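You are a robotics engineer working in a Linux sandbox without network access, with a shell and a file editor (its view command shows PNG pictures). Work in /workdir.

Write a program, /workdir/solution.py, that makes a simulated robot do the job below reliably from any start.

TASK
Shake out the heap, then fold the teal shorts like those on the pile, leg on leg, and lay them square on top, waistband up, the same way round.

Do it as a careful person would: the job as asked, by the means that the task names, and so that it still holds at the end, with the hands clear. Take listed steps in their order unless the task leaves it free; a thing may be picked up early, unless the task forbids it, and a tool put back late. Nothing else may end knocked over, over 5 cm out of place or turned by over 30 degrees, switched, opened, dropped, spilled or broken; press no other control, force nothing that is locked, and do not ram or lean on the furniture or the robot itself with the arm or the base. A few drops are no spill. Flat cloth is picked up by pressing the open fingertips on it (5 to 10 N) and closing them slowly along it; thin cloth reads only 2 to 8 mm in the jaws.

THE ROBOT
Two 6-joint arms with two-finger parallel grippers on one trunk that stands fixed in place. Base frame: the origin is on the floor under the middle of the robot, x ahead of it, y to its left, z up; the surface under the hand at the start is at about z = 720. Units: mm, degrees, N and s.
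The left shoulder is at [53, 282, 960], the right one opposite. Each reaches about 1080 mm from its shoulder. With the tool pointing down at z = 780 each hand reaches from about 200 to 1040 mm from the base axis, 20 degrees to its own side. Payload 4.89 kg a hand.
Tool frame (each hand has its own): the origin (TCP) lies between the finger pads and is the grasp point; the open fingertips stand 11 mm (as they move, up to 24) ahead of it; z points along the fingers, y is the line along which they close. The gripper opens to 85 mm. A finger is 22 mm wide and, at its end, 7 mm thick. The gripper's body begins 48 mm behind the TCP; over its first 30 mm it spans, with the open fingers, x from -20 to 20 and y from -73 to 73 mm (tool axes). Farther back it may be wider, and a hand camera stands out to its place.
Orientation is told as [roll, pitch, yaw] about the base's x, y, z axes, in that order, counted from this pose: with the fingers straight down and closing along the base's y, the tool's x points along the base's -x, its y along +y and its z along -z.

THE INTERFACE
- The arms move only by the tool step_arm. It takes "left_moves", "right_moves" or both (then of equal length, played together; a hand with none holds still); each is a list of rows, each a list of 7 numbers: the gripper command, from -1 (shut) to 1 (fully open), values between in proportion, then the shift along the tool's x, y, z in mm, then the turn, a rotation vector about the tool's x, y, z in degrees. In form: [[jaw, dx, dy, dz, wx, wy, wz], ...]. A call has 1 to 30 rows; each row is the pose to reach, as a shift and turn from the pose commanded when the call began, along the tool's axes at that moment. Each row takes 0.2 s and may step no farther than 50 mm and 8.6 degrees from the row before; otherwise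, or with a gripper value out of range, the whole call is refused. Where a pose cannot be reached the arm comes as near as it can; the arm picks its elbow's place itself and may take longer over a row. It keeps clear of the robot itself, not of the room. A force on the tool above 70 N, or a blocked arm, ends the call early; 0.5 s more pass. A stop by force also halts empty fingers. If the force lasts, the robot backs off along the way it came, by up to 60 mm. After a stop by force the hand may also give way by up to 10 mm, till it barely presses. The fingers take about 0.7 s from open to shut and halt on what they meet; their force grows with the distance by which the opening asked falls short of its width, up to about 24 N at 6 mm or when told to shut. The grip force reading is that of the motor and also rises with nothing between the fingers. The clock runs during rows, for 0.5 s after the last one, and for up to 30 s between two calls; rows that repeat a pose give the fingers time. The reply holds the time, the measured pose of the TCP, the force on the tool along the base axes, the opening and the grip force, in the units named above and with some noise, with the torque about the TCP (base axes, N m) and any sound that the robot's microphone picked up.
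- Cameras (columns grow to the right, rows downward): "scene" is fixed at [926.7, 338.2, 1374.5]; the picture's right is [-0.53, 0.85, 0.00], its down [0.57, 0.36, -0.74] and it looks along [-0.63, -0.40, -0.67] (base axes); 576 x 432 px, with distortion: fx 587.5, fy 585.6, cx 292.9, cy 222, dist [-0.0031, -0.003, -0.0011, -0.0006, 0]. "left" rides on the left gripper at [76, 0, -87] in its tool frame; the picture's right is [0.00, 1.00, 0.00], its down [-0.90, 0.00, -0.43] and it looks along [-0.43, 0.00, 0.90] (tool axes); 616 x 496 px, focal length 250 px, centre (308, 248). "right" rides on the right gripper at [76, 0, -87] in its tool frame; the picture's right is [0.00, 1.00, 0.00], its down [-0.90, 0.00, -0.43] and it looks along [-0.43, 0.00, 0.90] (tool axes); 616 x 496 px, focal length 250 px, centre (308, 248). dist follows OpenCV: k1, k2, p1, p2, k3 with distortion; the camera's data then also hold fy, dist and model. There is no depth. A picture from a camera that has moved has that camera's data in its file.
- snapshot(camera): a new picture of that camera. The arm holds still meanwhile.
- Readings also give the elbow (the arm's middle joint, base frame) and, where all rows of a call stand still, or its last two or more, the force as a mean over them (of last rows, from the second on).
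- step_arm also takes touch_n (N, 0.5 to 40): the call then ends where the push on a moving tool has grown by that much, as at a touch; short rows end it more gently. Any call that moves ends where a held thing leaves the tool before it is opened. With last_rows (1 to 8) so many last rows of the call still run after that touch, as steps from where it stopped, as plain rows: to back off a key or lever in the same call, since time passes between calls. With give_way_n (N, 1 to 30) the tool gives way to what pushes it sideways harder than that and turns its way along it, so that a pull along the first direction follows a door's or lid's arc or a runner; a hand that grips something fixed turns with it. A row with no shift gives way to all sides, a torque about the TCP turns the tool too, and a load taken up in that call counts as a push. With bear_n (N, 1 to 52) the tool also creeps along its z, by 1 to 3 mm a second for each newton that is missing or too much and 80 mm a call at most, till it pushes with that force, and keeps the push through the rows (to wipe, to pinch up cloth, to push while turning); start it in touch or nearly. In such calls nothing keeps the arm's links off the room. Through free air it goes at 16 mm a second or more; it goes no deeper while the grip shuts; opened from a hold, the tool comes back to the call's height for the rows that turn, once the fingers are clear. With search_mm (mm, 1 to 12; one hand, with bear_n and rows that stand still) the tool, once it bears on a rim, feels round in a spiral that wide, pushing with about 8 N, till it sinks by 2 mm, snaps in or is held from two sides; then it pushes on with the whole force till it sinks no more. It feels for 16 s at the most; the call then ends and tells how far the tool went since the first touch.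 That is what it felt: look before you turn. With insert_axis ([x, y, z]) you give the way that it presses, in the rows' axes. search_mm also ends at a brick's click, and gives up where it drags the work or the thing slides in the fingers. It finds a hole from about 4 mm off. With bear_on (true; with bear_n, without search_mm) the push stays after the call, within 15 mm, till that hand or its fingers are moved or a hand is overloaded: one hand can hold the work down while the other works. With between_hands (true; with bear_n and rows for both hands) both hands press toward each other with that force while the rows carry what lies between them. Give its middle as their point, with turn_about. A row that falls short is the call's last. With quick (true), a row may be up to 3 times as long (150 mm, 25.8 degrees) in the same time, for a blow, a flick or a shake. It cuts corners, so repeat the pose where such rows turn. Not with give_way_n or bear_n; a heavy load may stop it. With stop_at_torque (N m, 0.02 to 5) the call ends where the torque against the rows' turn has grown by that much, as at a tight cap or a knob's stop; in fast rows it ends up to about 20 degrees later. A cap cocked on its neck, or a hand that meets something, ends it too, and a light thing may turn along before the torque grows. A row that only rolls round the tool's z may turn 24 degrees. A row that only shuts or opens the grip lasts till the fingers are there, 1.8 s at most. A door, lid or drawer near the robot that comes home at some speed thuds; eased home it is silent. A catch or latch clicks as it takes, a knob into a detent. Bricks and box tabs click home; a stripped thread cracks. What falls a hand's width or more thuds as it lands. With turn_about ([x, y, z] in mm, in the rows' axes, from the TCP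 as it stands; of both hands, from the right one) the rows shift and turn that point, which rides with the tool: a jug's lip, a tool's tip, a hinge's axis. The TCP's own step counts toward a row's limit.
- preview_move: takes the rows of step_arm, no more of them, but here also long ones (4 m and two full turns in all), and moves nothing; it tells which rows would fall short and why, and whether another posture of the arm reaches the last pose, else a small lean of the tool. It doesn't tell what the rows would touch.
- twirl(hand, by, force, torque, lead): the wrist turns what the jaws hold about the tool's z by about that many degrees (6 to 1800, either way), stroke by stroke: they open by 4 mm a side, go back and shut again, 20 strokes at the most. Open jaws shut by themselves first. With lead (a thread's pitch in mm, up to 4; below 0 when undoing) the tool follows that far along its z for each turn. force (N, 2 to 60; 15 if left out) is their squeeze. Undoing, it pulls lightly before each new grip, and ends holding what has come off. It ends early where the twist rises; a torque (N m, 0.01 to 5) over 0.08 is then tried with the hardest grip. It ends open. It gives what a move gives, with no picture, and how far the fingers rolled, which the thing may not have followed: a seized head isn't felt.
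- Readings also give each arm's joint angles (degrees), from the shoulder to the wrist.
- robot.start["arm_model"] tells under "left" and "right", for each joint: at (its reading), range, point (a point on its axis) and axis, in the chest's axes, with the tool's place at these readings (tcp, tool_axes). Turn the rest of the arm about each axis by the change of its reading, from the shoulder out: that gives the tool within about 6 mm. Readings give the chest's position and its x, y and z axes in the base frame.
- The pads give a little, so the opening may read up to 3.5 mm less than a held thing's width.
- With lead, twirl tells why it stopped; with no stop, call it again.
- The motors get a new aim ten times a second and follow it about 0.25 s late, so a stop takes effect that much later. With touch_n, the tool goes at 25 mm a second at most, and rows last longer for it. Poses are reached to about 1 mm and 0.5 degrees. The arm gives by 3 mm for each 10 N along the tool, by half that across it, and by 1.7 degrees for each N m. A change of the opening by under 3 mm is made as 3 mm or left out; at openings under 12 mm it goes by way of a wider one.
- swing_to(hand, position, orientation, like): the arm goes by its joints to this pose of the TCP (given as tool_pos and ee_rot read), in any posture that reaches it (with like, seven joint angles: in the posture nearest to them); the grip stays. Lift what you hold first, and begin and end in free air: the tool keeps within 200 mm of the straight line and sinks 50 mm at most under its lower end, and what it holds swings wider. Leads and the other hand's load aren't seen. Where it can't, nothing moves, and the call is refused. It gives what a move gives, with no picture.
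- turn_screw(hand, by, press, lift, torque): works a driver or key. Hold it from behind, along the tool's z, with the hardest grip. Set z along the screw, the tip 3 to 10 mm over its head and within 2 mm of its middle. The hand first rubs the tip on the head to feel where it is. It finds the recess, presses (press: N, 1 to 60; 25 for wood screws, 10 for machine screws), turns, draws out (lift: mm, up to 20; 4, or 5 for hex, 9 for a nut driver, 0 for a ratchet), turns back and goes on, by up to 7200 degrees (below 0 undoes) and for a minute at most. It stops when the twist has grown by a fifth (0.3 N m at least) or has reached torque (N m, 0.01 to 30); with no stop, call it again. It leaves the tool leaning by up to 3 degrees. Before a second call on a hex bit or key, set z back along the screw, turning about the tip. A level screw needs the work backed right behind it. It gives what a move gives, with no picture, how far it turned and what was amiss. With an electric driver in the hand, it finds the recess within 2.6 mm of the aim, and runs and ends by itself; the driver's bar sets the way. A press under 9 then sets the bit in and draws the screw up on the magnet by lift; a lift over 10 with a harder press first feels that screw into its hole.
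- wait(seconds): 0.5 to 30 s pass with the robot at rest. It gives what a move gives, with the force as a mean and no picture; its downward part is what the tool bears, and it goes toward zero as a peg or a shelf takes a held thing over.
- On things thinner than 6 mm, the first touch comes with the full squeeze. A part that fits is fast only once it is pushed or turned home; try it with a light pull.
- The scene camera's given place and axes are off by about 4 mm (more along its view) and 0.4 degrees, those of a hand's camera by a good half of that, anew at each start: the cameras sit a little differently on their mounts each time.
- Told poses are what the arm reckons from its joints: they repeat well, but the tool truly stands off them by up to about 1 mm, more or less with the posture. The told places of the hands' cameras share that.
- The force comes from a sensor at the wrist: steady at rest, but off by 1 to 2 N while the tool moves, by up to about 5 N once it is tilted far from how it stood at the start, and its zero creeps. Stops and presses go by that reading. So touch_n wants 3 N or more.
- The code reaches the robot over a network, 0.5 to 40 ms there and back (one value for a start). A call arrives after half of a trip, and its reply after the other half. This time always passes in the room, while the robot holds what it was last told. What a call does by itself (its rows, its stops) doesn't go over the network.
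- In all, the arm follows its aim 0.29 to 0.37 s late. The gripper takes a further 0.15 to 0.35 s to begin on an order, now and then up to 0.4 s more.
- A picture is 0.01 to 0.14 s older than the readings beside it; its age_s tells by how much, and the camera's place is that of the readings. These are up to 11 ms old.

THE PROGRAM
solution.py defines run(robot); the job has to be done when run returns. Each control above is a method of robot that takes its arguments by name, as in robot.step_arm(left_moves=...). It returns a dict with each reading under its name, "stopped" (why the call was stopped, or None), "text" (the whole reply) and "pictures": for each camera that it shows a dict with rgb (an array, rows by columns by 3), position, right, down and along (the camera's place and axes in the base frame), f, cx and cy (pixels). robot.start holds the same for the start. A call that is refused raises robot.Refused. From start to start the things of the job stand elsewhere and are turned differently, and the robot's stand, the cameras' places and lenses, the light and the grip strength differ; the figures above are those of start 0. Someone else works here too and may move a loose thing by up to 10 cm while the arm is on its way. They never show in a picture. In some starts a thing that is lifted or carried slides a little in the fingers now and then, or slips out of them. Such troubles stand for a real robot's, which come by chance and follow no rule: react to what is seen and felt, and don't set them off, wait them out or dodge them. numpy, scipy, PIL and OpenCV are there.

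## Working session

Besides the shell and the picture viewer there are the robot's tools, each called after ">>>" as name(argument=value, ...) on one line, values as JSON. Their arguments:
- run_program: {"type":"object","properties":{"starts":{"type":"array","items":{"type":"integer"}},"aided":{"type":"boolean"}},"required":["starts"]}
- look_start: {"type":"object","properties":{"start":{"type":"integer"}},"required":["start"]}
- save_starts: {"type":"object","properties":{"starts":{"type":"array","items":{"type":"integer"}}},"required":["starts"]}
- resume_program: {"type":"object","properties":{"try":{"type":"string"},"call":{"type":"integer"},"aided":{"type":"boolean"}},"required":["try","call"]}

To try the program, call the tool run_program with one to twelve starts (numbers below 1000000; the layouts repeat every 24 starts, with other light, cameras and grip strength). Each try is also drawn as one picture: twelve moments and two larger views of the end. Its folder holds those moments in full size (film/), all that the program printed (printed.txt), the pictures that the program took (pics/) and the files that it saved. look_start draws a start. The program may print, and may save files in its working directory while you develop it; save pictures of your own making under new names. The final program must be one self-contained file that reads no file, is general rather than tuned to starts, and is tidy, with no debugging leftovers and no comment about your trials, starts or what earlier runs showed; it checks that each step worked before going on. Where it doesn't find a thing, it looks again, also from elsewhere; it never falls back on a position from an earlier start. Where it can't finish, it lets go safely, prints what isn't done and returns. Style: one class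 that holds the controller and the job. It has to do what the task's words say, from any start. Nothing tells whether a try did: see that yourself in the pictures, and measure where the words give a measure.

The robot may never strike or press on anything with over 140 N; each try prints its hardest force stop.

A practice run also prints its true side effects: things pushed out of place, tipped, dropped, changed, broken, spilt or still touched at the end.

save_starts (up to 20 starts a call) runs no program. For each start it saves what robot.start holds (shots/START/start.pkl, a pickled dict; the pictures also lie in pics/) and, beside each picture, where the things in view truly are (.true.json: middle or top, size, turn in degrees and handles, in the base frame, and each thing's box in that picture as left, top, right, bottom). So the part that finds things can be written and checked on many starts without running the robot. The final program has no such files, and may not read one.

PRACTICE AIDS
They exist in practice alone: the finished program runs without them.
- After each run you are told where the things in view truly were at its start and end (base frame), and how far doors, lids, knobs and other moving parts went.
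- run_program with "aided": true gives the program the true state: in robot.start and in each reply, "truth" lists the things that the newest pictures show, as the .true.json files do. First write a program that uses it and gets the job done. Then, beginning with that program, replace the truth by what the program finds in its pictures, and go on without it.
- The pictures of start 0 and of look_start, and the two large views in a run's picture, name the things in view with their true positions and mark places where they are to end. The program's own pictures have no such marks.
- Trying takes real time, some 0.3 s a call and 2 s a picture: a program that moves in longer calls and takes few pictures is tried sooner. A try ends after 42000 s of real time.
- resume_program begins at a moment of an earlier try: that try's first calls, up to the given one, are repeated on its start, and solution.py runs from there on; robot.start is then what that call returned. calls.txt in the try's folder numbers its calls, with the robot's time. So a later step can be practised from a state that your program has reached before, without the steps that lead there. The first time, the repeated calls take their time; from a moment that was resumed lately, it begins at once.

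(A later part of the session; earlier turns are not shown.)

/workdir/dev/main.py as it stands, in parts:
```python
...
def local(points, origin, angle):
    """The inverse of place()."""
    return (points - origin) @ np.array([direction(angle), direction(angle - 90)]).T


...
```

View /workdir/pics/m.png

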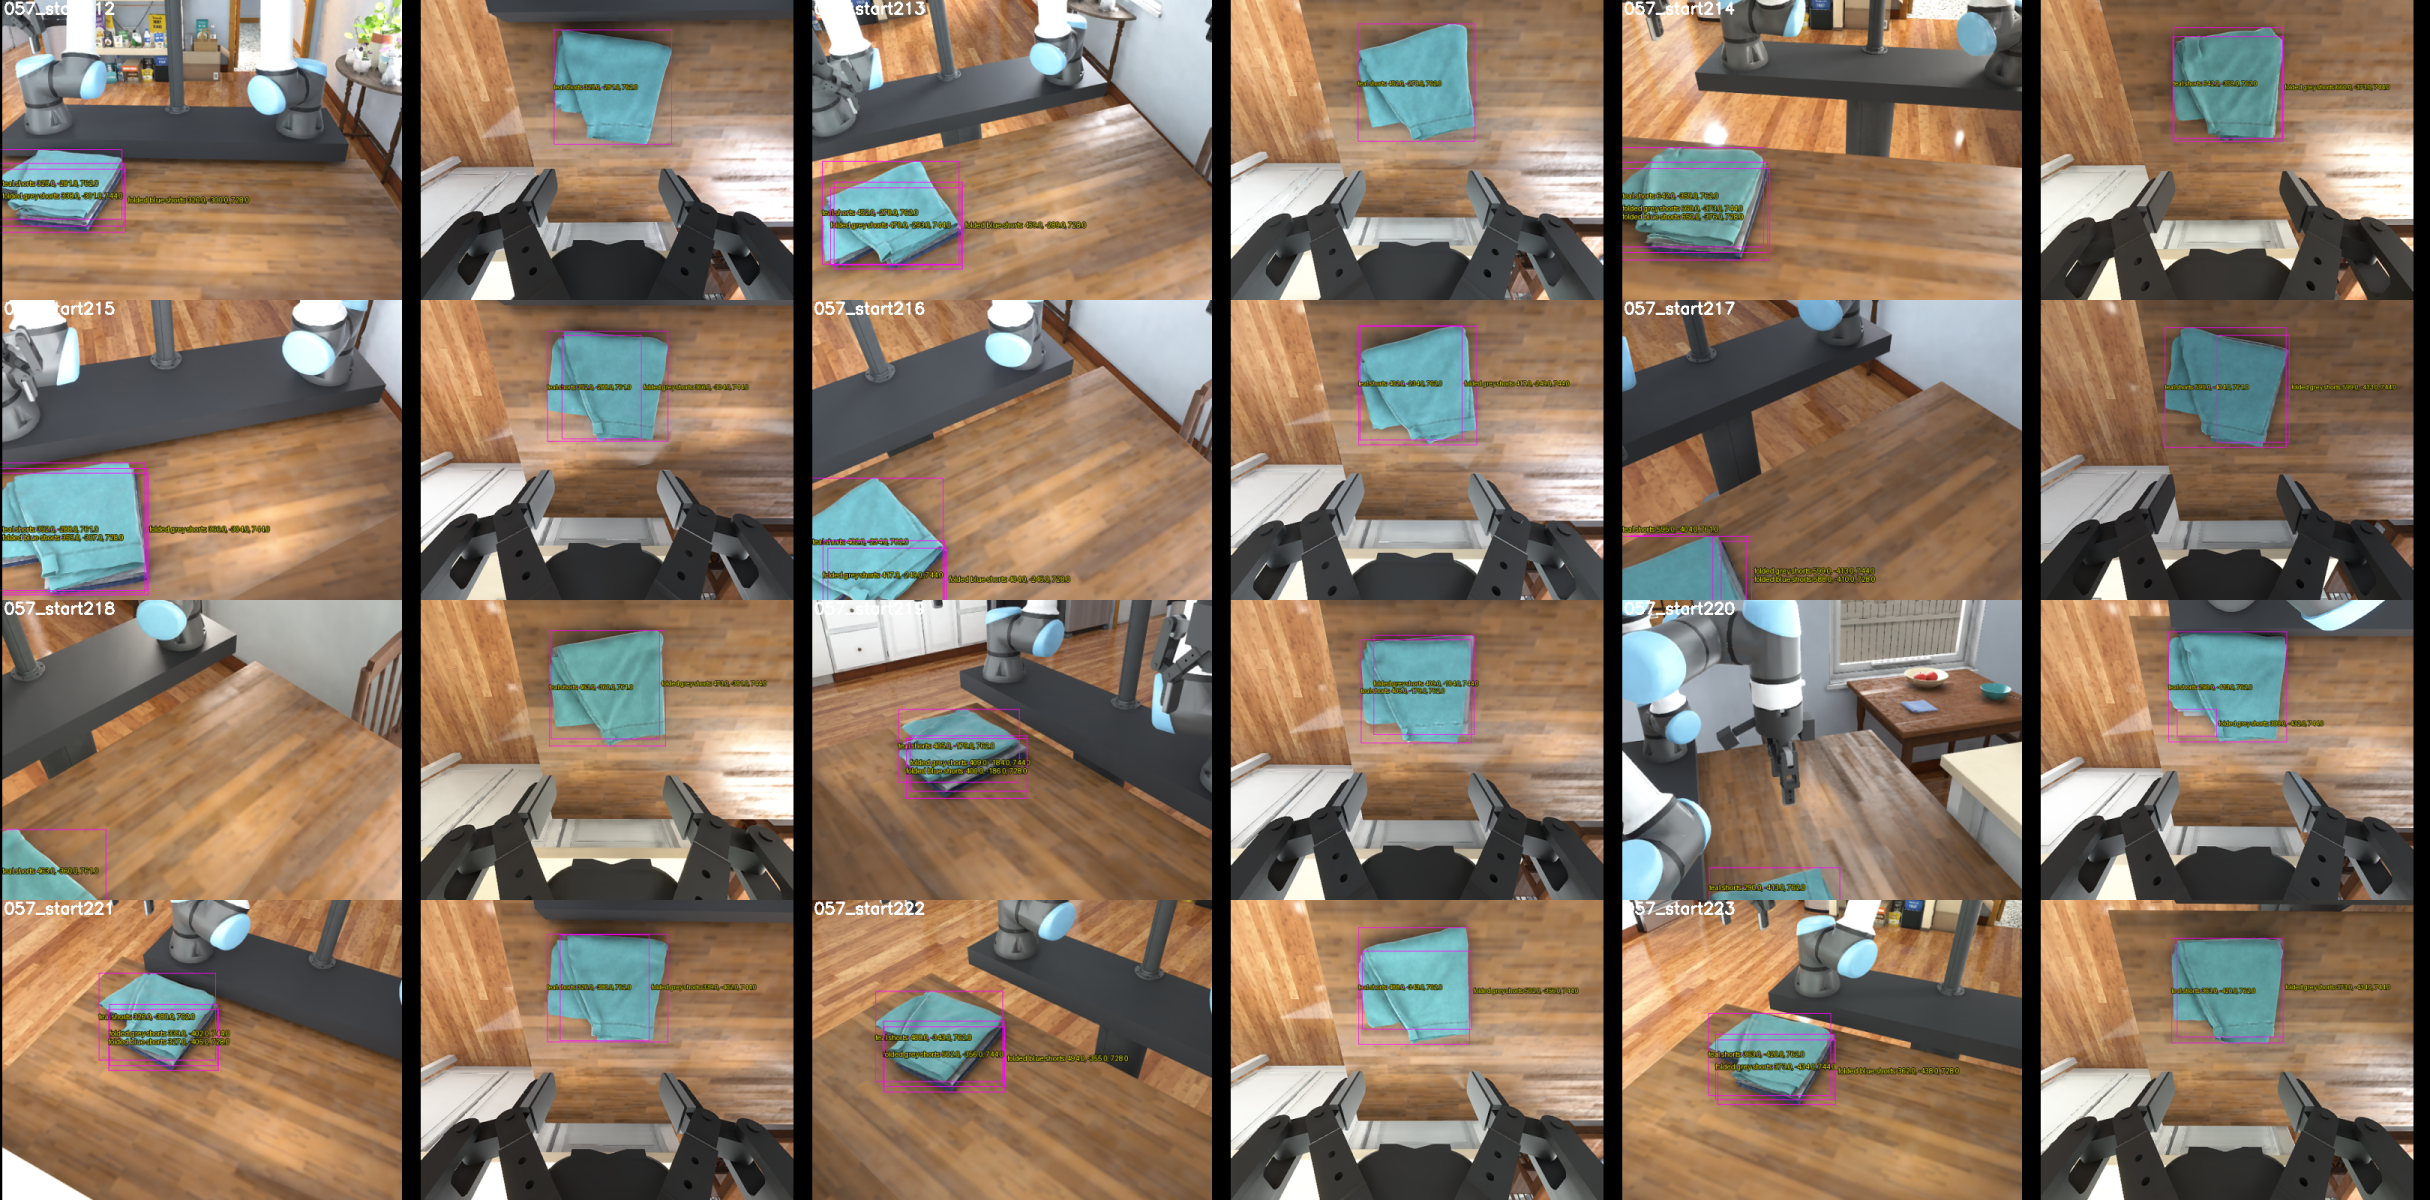

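```bash
cd /workdir; python3 - <<'E'
import sys; sys.path.insert(0,'dev')
import main as M, numpy as np
D={212:([(375,-443),(364,-436),(462,-360),(469,-323),(489,-186)],(338,-301),-96),
213:([(546,-415),(565,-429),(614,-281),(598,-291),(563,-119)],(470,-293),-75),
214:([(699,-488),(720,-506),(797,-391),(771,-411),(787,-239)],(660,-373),-87),
215:([(416,-432),(410,-476),(512,-333),(481,-332),(500,-160)],(366,-304),-93),
216:([(481,-363),(513,-384),(567,-214),(539,-249),(514,-85)],(417,-249),-74),
217:([(631,-552),(633,-583),(749,-461),(717,-476),(759,-306)],(599,-413),-98),
218:([(547,-504),(556,-531),(628,-373),(608,-370),(584,-197)],(473,-381),-81),
219:([(490,-344),(479,-322),(539,-214),(554,-211),(557,-56)],(409,-184),-85),
220:([(339,-559),(326,-569),(454,-452),(430,-449),(441,-269)],(309,-432),-89),
221:([(374,-522),(396,-570),(480,-429),(456,-434),(471,-251)],(339,-402),-93),
222:([(571,-463),(587,-491),(652,-369),(631,-358),(615,-186)],(502,-356),-79),
223:([(440,-582),(413,-545),(488,-441),(506,-458),(516,-299)],(373,-434),-88)}
for k,(P,c,y) in D.items():
    Q=M.local(np.array(P,float),np.array(c,float),y+90)
    print(k,'beyond box: hem %+.0f waist %+.0f centre fold at waist %+.0f'%(Q[:2,1].max()-158.5,Q[2:,0].max()-139,-Q[4,1]-158.5))
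E
```

```text
212 beyond box: hem -21 waist -1 centre fold at waist -28
213 beyond box: hem -3 waist +3 centre fold at waist -14
214 beyond box: hem -23 waist -3 centre fold at waist -31
215 beyond box: hem +11 waist +8 centre fold at waist -8
216 beyond box: hem -2 waist +15 centre fold at waist -28
217 beyond box: hem +5 waist +16 centre fold at waist -30
218 beyond box: hem +3 waist +15 centre fold at waist +6
219 beyond box: hem +8 waist +20 centre fold at waist -44
220 beyond box: hem -21 waist +6 centre fold at waist +2
221 beyond box: hem +6 waist +3 centre fold at waist -1
222 beyond box: hem -10 waist +6 centre fold at waist -13
223 beyond box: hem -8 waist +9 centre fold at waist -29
```

>>> run_program(starts=[224,225,226,227,228,229,230,231,232,233,234,235])

```text
start 224: the program ran to its end; ended at 274 s after 252 calls; force stops 0; side effects: none; picture: runs/058_start224/film.png
truly, at the start (base frame, mm): teal shorts middle [562.0, 11.0, 752.0], its own corners (two of the hem, then the upper outer ends) [[571.0, 59.0, 721.0], [460.0, 48.0, 721.0], [445.0, -67.0, 725.0], [584.0, -87.0, 723.0]], the middle of its top edge [483.0, -16.0, 721.0], 18% lying open; folded grey shorts middle [366.0, -404.0, 744.0], turned -91.0 degrees; folded blue shorts middle [355.0, -410.0, 728.0], turned -92.0 degrees
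truly, at the end (base frame, mm): teal shorts middle [348.0, -383.0, 762.0], its own corners (two of the hem, then the upper outer ends) [[438.0, -546.0, 760.0], [404.0, -532.0, 757.0], [494.0, -421.0, 780.0], [496.0, -417.0, 760.0]], the middle of its top edge [491.0, -257.0, 765.0], 31% lying open; folded grey shorts middle [366.0, -404.0, 744.0], turned -91.0 degrees; folded blue shorts middle [355.0, -410.0, 728.0], turned -92.0 degrees
Done: the shorts lie folded on the pile.

start 225: the program ran to its end; ended at 289 s after 251 calls; force stops 0; side effects: none; picture: runs/058_start225/film.png
truly, at the start (base frame, mm): teal shorts middle [534.0, -92.0, 752.0], its own corners (two of the hem, then the upper outer ends) [[554.0, -47.0, 721.0], [443.0, -34.0, 721.0], [404.0, -143.0, 725.0], [535.0, -192.0, 723.0]], the middle of its top edge [452.0, -102.0, 721.0], 18% lying open; folded grey shorts middle [417.0, -421.0, 744.0], turned -101.0 degrees; folded blue shorts middle [409.0, -416.0, 728.0], turned -102.0 degrees
truly, at the end (base frame, mm): teal shorts middle [406.0, -400.0, 761.0], its own corners (two of the hem, then the upper outer ends) [[458.0, -580.0, 757.0], [415.0, -551.0, 760.0], [539.0, -444.0, 781.0], [545.0, -459.0, 764.0]], the middle of its top edge [574.0, -297.0, 764.0], 31% lying open; folded grey shorts middle [417.0, -421.0, 744.0], turned -101.0 degrees; folded blue shorts middle [409.0, -416.0, 728.0], turned -102.0 degrees
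Done: the shorts lie folded on the pile.

start 226: the program ran to its end; ended at 385 s after 324 calls; force stops 0; side effects: none; picture: runs/058_start226/film.png
truly, at the start (base frame, mm): teal shorts middle [561.0, 138.0, 752.0], its own corners (two of the hem, then the upper outer ends) [[575.0, 185.0, 721.0], [463.0, 186.0, 721.0], [437.0, 73.0, 725.0], [573.0, 39.0, 723.0]], the middle of its top edge [480.0, 119.0, 721.0], 18% lying open; folded grey shorts middle [366.0, -259.0, 744.0], turned -76.0 degrees; folded blue shorts middle [356.0, -256.0, 728.0], turned -77.0 degrees
truly, at the end (base frame, mm): teal shorts middle [346.0, -252.0, 764.0], its own corners (two of the hem, then the upper outer ends) [[448.0, -388.0, 776.0], [415.0, -412.0, 761.0], [497.0, -273.0, 777.0], [497.0, -235.0, 756.0]], the middle of its top edge [469.0, -102.0, 766.0], 32% lying open; folded grey shorts middle [366.0, -259.0, 744.0], turned -76.0 degrees; folded blue shorts middle [356.0, -256.0, 728.0], turned -77.0 degrees
Done: the shorts lie folded on the pile.

start 227: the program ran to its end; ended at 246 s after 246 calls; force stops 0; side effects: none; picture: runs/058_start227/film.png
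truly, at the start (base frame, mm): teal shorts middle [621.0, -25.0, 752.0], its own corners (two of the hem, then the upper outer ends) [[630.0, 23.0, 721.0], [519.0, 11.0, 721.0], [505.0, -104.0, 725.0], [644.0, -123.0, 723.0]], the middle of its top edge [543.0, -53.0, 721.0], 18% lying open; folded grey shorts middle [393.0, -359.0, 744.0], turned -90.0 degrees; folded blue shorts middle [382.0, -365.0, 728.0], turned -91.0 degrees
truly, at the end (base frame, mm): teal shorts middle [377.0, -346.0, 762.0], its own corners (two of the hem, then the upper outer ends) [[416.0, -496.0, 753.0], [434.0, -524.0, 752.0], [537.0, -380.0, 761.0], [521.0, -387.0, 768.0]], the middle of its top edge [525.0, -208.0, 769.0], 31% lying open; folded grey shorts middle [393.0, -359.0, 744.0], turned -90.0 degrees; folded blue shorts middle [382.0, -365.0, 728.0], turned -91.0 degrees
Done: the shorts lie folded on the pile.

start 228: the program ran to its end; ended at 224 s after 208 calls; force stops 0; side effects: none; picture: runs/058_start228/film.png
truly, at the start (base frame, mm): teal shorts middle [595.0, -290.0, 752.0], its own corners (two of the hem, then the upper outer ends) [[603.0, -241.0, 721.0], [493.0, -254.0, 721.0], [480.0, -369.0, 725.0], [619.0, -387.0, 723.0]], the middle of its top edge [517.0, -318.0, 721.0], 18% lying open; folded grey shorts middle [463.0, -694.0, 744.0], turned -75.0 degrees; folded blue shorts middle [452.0, -691.0, 728.0], turned -76.0 degrees
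truly, at the end (base frame, mm): teal shorts middle [443.0, -675.0, 762.0], its own corners (two of the hem, then the upper outer ends) [[571.0, -814.0, 751.0], [544.0, -807.0, 754.0], [589.0, -660.0, 783.0], [593.0, -683.0, 760.0]], the middle of its top edge [551.0, -510.0, 766.0], 31% lying open; folded grey shorts middle [463.0, -694.0, 744.0], turned -75.0 degrees; folded blue shorts middle [452.0, -691.0, 728.0], turned -76.0 degrees
Done: the shorts lie folded on the pile.

start 229: the program ran to its end; ended at 404 s after 356 calls; force stops 0; side effects: none; picture: runs/058_start229/film.png
truly, at the start (base frame, mm): teal shorts middle [617.0, -28.0, 752.0], its own corners (two of the hem, then the upper outer ends) [[620.0, 21.0, 721.0], [511.0, -2.0, 721.0], [510.0, -118.0, 725.0], [650.0, -122.0, 723.0]], the middle of its top edge [542.0, -63.0, 721.0], 18% lying open; folded grey shorts middle [468.0, -489.0, 744.0], turned -100.0 degrees; folded blue shorts middle [459.0, -484.0, 728.0], turned -101.0 degrees
truly, at the end (base frame, mm): teal shorts middle [461.0, -469.0, 762.0], its own corners (two of the hem, then the upper outer ends) [[493.0, -630.0, 754.0], [516.0, -646.0, 762.0], [602.0, -530.0, 755.0], [587.0, -530.0, 773.0]], the middle of its top edge [624.0, -366.0, 768.0], 31% lying open; folded grey shorts middle [468.0, -489.0, 744.0], turned -100.0 degrees; folded blue shorts middle [459.0, -484.0, 728.0], turned -101.0 degrees
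Done: the shorts lie folded on the pile.

start 230: the program ran to its end; ended at 436 s after 386 calls; force stops 0; side effects: none; picture: runs/058_start230/film.png
truly, at the start (base frame, mm): teal shorts middle [665.0, 143.0, 752.0], its own corners (two of the hem, then the upper outer ends) [[682.0, 190.0, 721.0], [570.0, 195.0, 721.0], [539.0, 84.0, 725.0], [673.0, 43.0, 723.0]], the middle of its top edge [584.0, 128.0, 721.0], 18% lying open; folded grey shorts middle [447.0, -318.0, 744.0], turned -86.0 degrees; folded blue shorts middle [437.0, -321.0, 728.0], turned -87.0 degrees
truly, at the end (base frame, mm): teal shorts middle [433.0, -309.0, 761.0], its own corners (two of the hem, then the upper outer ends) [[509.0, -432.0, 754.0], [491.0, -494.0, 743.0], [584.0, -357.0, 767.0], [557.0, -356.0, 769.0]], the middle of its top edge [578.0, -177.0, 766.0], 31% lying open; folded grey shorts middle [446.0, -318.0, 744.0], turned -86.0 degrees; folded blue shorts middle [437.0, -321.0, 728.0], turned -87.0 degrees
Done: the shorts lie folded on the pile.

start 231: the program ran to its end; ended at 258 s after 248 calls; force stops 0; side effects: none; picture: runs/058_start231/film.png
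truly, at the start (base frame, mm): teal shorts middle [680.0, -34.0, 752.0], its own corners (two of the hem, then the upper outer ends) [[680.0, 16.0, 721.0], [573.0, -16.0, 721.0], [580.0, -132.0, 725.0], [720.0, -126.0, 723.0]], the middle of its top edge [608.0, -75.0, 721.0], 18% lying open; folded grey shorts middle [447.0, -411.0, 744.0], turned -99.0 degrees; folded blue shorts middle [438.0, -406.0, 728.0], turned -100.0 degrees
truly, at the end (base frame, mm): teal shorts middle [439.0, -384.0, 761.0], its own corners (two of the hem, then the upper outer ends) [[475.0, -539.0, 753.0], [484.0, -562.0, 755.0], [591.0, -441.0, 758.0], [574.0, -439.0, 777.0]], the middle of its top edge [604.0, -268.0, 768.0], 31% lying open; folded grey shorts middle [447.0, -411.0, 744.0], turned -99.0 degrees; folded blue shorts middle [438.0, -406.0, 728.0], turned -100.0 degrees
Done: the shorts lie folded on the pile.

start 232: the program ran to its end; ended at 709 s after 619 calls; force stops 0; side effects: none; picture: runs/058_start232/film.png
truly, at the start (base frame, mm): teal shorts middle [685.0, 86.0, 752.0], its own corners (two of the hem, then the upper outer ends) [[681.0, 136.0, 721.0], [577.0, 94.0, 721.0], [595.0, -20.0, 725.0], [733.0, -1.0, 723.0]], the middle of its top edge [617.0, 39.0, 721.0], 19% lying open; folded grey shorts middle [439.0, -367.0, 744.0], turned -85.0 degrees; folded blue shorts middle [429.0, -369.0, 728.0], turned -86.0 degrees
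truly, at the end (base frame, mm): teal shorts middle [426.0, -348.0, 762.0], its own corners (two of the hem, then the upper outer ends) [[525.0, -499.0, 760.0], [486.0, -508.0, 755.0], [571.0, -397.0, 774.0], [575.0, -368.0, 749.0]], the middle of its top edge [574.0, -224.0, 763.0], 32% lying open; folded grey shorts middle [439.0, -367.0, 744.0], turned -85.0 degrees; folded blue shorts middle [429.0, -369.0, 728.0], turned -86.0 degrees
Trying again: the shorts do not lie neatly on the pile
Done: the shorts lie folded on the pile.

start 233: the program ran to its end; ended at 228 s after 220 calls; force stops 0; side effects: none; picture: runs/058_start233/film.png
truly, at the start (base frame, mm): teal shorts middle [707.0, 92.0, 752.0], its own corners (two of the hem, then the upper outer ends) [[704.0, 141.0, 721.0], [599.0, 103.0, 721.0], [613.0, -11.0, 725.0], [752.0, 3.0, 723.0]], the middle of its top edge [638.0, 47.0, 721.0], 18% lying open; folded grey shorts middle [484.0, -373.0, 744.0], turned -89.0 degrees; folded blue shorts middle [473.0, -378.0, 728.0], turned -90.0 degrees
truly, at the end (base frame, mm): teal shorts middle [469.0, -360.0, 762.0], its own corners (two of the hem, then the upper outer ends) [[532.0, -519.0, 753.0], [555.0, -526.0, 759.0], [622.0, -413.0, 758.0], [605.0, -405.0, 772.0]], the middle of its top edge [618.0, -225.0, 762.0], 31% lying open; folded grey shorts middle [484.0, -373.0, 744.0], turned -89.0 degrees; folded blue shorts middle [473.0, -378.0, 728.0], turned -90.0 degrees
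Done: the shorts lie folded on the pile.

start 234: the program ran to its end; ended at 511 s after 444 calls; force stops 0; side effects: none; picture: runs/058_start234/film.png
truly, at the start (base frame, mm): teal shorts middle [680.0, 356.0, 752.0], its own corners (two of the hem, then the upper outer ends) [[692.0, 404.0, 721.0], [581.0, 400.0, 721.0], [559.0, 287.0, 725.0], [696.0, 257.0, 723.0]], the middle of its top edge [600.0, 334.0, 721.0], 18% lying open; folded grey shorts middle [554.0, -70.0, 744.0], turned -92.0 degrees; folded blue shorts middle [543.0, -74.0, 728.0], turned -93.0 degrees
truly, at the end (base frame, mm): teal shorts middle [543.0, -38.0, 765.0], its own corners (two of the hem, then the upper outer ends) [[597.0, -86.0, 755.0], [594.0, -200.0, 754.0], [692.0, -103.0, 763.0], [687.0, -59.0, 778.0]], the middle of its top edge [687.0, 87.0, 755.0], 30% lying open; folded grey shorts middle [554.0, -70.0, 744.0], turned -92.0 degrees; folded blue shorts middle [543.0, -74.0, 728.0], turned -93.0 degrees
Done: the shorts lie folded on the pile.

start 235: the program ran to its end; ended at 1308 s after 1050 calls; force stops 0; side effects: none; picture: runs/058_start235/film.png
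truly, at the start (base frame, mm): teal shorts middle [577.0, 116.0, 752.0], its own corners (two of the hem, then the upper outer ends) [[568.0, 164.0, 721.0], [469.0, 113.0, 721.0], [498.0, 1.0, 725.0], [634.0, 33.0, 723.0]], the middle of its top edge [514.0, 62.0, 721.0], 18% lying open; folded grey shorts middle [335.0, -306.0, 744.0], turned -83.0 degrees; folded blue shorts middle [326.0, -306.0, 728.0], turned -84.0 degrees
truly, at the end (base frame, mm): teal shorts middle [320.0, -292.0, 762.0], its own corners (two of the hem, then the upper outer ends) [[397.0, -458.0, 748.0], [379.0, -434.0, 753.0], [460.0, -327.0, 770.0], [476.0, -297.0, 760.0]], the middle of its top edge [453.0, -154.0, 767.0], 31% lying open; folded grey shorts middle [335.0, -306.0, 744.0], turned -83.0 degrees; folded blue shorts middle [326.0, -306.0, 728.0], turned -84.0 degrees
Done: the shorts lie folded on the pile.
```

```bash
cd /workdir; python3 dev/chk.py 4 058_start224:366,-404,-91 058_start225:417,-421,-101 058_start226:366,-259,-76 058_start227:393,-359,-90 058_start228:463,-694,-75 058_start229:468,-489,-100 058_start230:446,-318,-86 058_start231:447,-411,-99 058_start232:439,-367,-85 058_start233:484,-373,-89 058_start234:554,-70,-92 058_start235:335,-306,-83; python3 dev/wid.py runs/058_*; python3 dev/wid2.py runs/058_*
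```

```text
058_start224 edges vs true box: fold +2 left -1 waist -6 hem -20  size -4 x -21
058_start225 edges vs true box: fold +5 left -2 waist -5 hem -10  size +0 x -12
058_start226 edges vs true box: fold +2 left -11 waist -5 hem +11  size -4 x -0
058_start227 edges vs true box: fold +2 left -9 waist -4 hem +6  size -2 x -4
058_start228 edges vs true box: fold +1 left -7 waist +3 hem -8  size +4 x -15
058_start229 edges vs true box: fold -4 left -3 waist -7 hem -9  size -11 x -12
058_start230 edges vs true box: fold -3 left -11 waist +2 hem +19  size -1 x +7
058_start231 edges vs true box: fold -1 left +6 waist +2 hem -10  size +1 x -4
058_start232 edges vs true box: fold -2 left +1 waist -0 hem -12  size -3 x -11
058_start233 edges vs true box: fold +7 left -7 waist -8 hem -4  size -1 x -11
058_start234 edges vs true box: fold -7 left +9 waist -6 hem -23  size -13 x -14
058_start235 edges vs true box: fold +4 left -13 waist -4 hem +8  size -1 x -5
058_start224 half: fold [3. 1. 5.] hem out 312 W 311 top 16 bottom -478 | low [-7. -0.] high [ -6. -16.] size [  0. -16.] gap 12 notch 9
058_start225 half: fold [ 1. -1.  4.] hem out 310 W 312 top 18 bottom -477 | low [-3. -2.] high [ 1. -9.] size [ 4. -7.] gap 11 notch 10
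058_start226 half: fold [-4. -4.  2.] hem out 296 W 301 top 6 bottom -472 | low [-3.  9.] high [-4. 11.] size [-1.  3.] gap 22 notch -2
058_start227 half: fold [-2.  0.  4.] hem out 314 W 316 top 13 bottom -473 | low [-2.  1.] high [-1.  4.] size [1. 2.] gap 12 notch -1
058_start228 half: fold [1. 0. 6.] hem out 313 W 313 top 24 bottom -473 | low [-5.  1.] high [  5. -11.] size [ 10. -12.] gap 26 notch 13
058_start229 half: fold [2. 2. 3.] hem out 303 W 303 top 6 bottom -473 | low [ 2. -0.] high [-5. -8.] size [-7. -8.] gap 11 notch 14
058_start230 half: fold [ 2. -5. -4.] hem out 322 W 328 top 10 bottom -469 | low [-0.  8.] high [-2. 16.] size [-2.  8.] gap 16 notch 3
058_start231 half: fold [ 0. -0.  2.] hem out 316 W 319 top 11 bottom -474 | low [-0. -8.] high [ 4. -6.] size [5. 2.] gap 15 notch 10
058_start232 half: fold [-3.  1.  7.] hem out 305 W 308 top 6 bottom -478 | low [ 0. -0.] high [-11. -19.] size [-11. -18.] gap 16 notch 16
058_start232 half: fold [2. 2. 5.] hem out 310 W 310 top 9 bottom -472 | low [3. 0.] high [ 2. -8.] size [-1. -8.] gap 12 notch 14
058_start233 half: fold [ 0. -7. -5.] hem out 308 W 314 top 8 bottom -476 | low [-1.  5.] high [-1. -3.] size [ 0. -8.] gap 19 notch 14
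058_start234 half: fold [ 4. -4. -6.] hem out 296 W 303 top -4 bottom -462 | low [ 4. -8.] high [ -4. -16.] size [-8. -8.] gap 15 notch 5
058_start235 half: fold [6. 0. 4.] hem out 317 W 316 top 7 bottom -469 | low [-6.  6.] high [-4.  7.] size [2. 1.] gap 16 notch 1
058_start224 FL22[296|298 w189] H[W311 w187]
058_start225 FL22[290|294 w189] H[W312 w186]
058_start226 FL19[297|289 w185] H[W297 w167] H[W301 w193]
058_start227 FL20[292|292 w185] H[W316 w191]
058_start228 FL16[294|300 w195] H[W313 w187]
058_start229 FL22[295|293 w188] H[W303 w176] H[W303 w184]
058_start230 FL22[293|291 w191] H[W326 w187] H[W327 w187] H[W328 w189] H[W328 w187]
058_start231 FL18[296|296 w187] H[W320 w185] H[W319 w184]
058_start232 FL23[291|285 w185] H[W308 w182] FL23[294|288 w188] H[W307 w178] H[W310 w188]
058_start233 FL19[287|291 w192] H[W316 w174] H[W314 w184]
058_start234 FL38[281|273 w191] FL36[283|277 w189] H[W297 w180] H[W302 w188] H[W302 w188] H[W303 w187]
058_start235 FL24[292|293 w185] H[W319 w176] H[W316 w176]
```

View /workdir/pics/m.png

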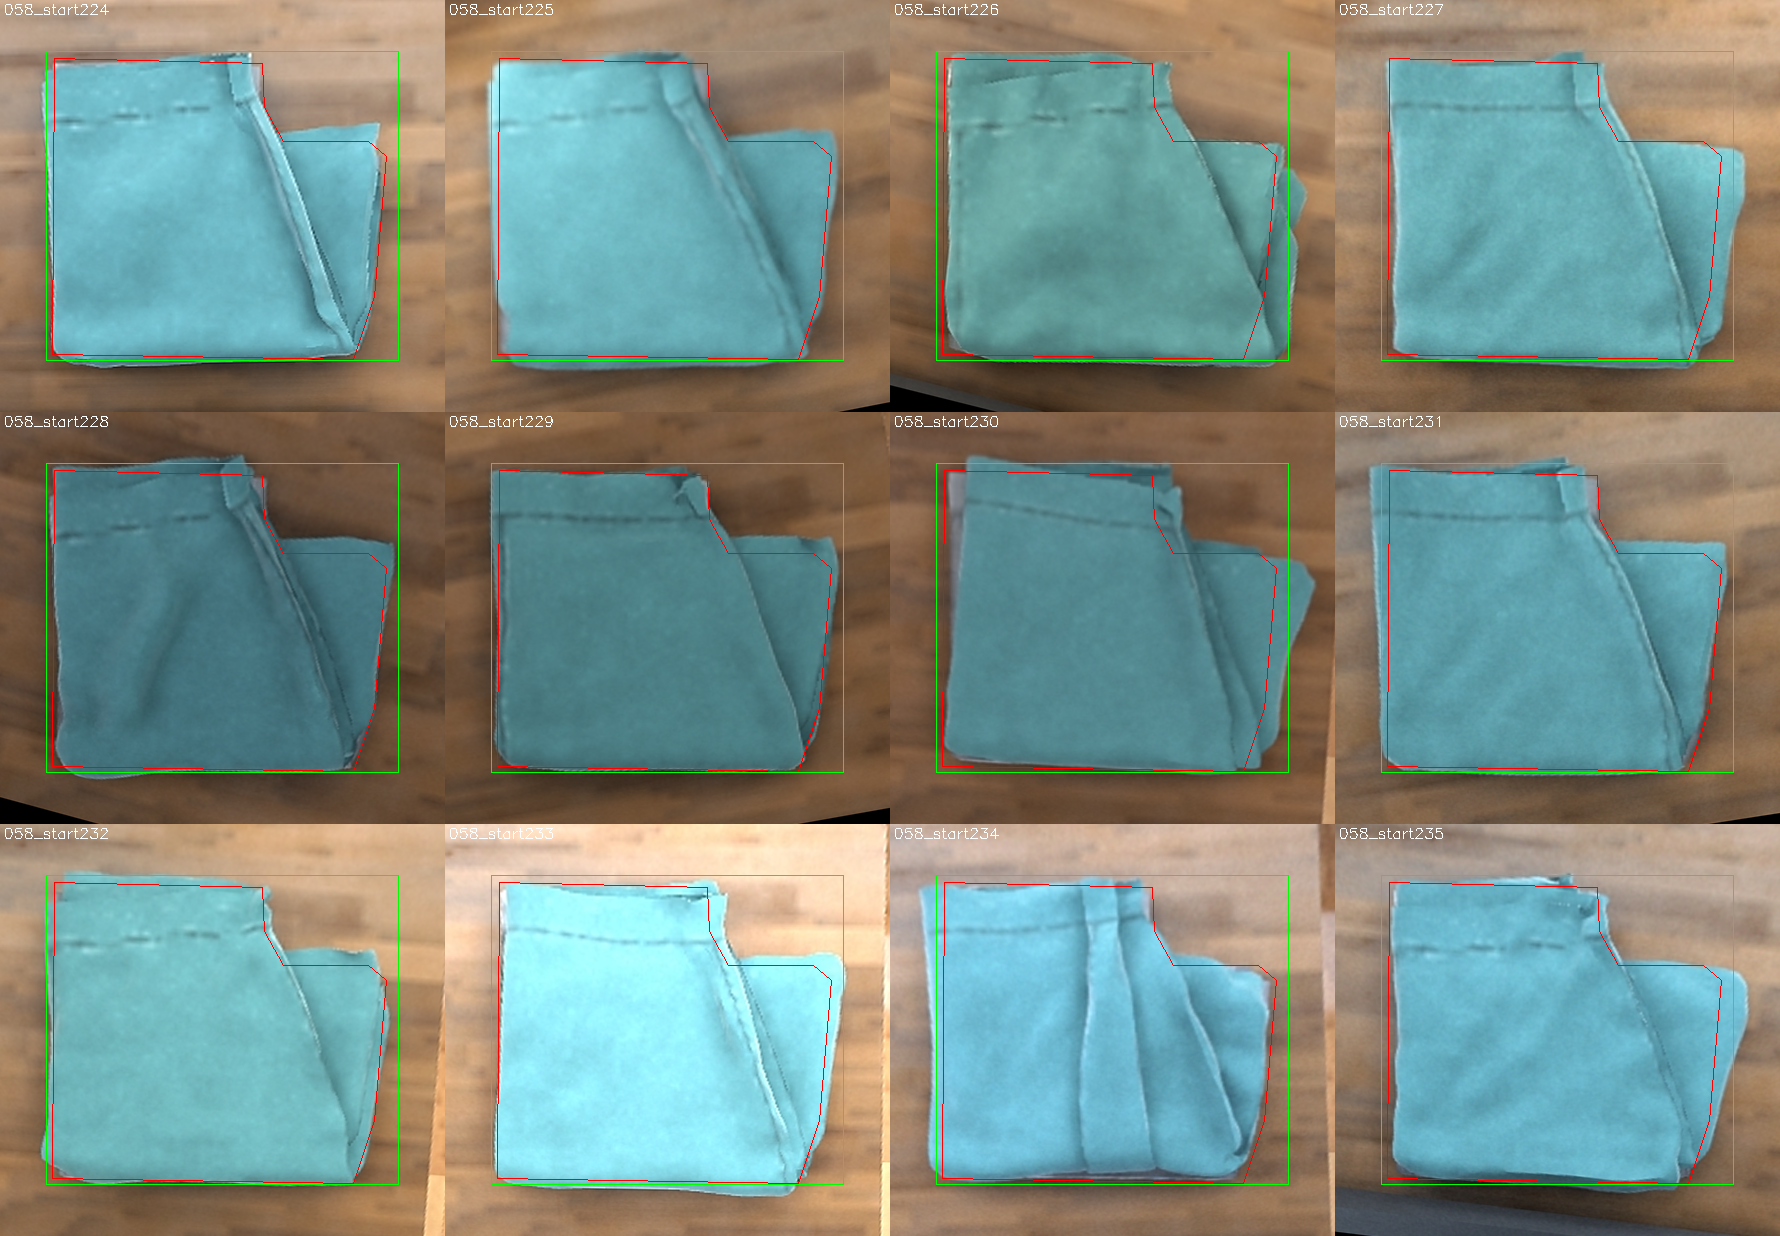

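```bash
cd /workdir; ls -l --time-style=full-iso runs/058_*/calls.txt runs/058_*/solution.py runs/058_start235/pics/000_left.png | awk '{print $7,$9}' | cut -c1-8,19-; nproc; uptime; python3 dev/st.py 8 runs/058_start234 runs/058_start235 runs/058_start230
```

```text
00:00:00 runs/058_start224/calls.txt
11:35:49 runs/058_start224/solution.py
00:00:00 runs/058_start225/calls.txt
11:35:52 runs/058_start225/solution.py
00:00:00 runs/058_start226/calls.txt
11:35:52 runs/058_start226/solution.py
00:00:00 runs/058_start227/calls.txt
11:35:21 runs/058_start227/solution.py
00:00:00 runs/058_start228/calls.txt
11:35:50 runs/058_start228/solution.py
00:00:00 runs/058_start229/calls.txt
11:35:20 runs/058_start229/solution.py
00:00:00 runs/058_start230/calls.txt
11:35:51 runs/058_start230/solution.py
00:00:00 runs/058_start231/calls.txt
11:35:21 runs/058_start231/solution.py
00:00:00 runs/058_start232/calls.txt
11:35:21 runs/058_start232/solution.py
00:00:00 runs/058_start233/calls.txt
11:35:19 runs/058_start233/solution.py
00:00:00 runs/058_start234/calls.txt
11:35:21 runs/058_start234/solution.py
00:00:00 runs/058_start235/calls.txt
00:00:00 runs/058_start235/pics/000_left.png
11:35:51 runs/058_start235/solution.py
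2
 19:55:14 up  8:36,  0 users,  load average: 0.25, 0.08, 0.02
```

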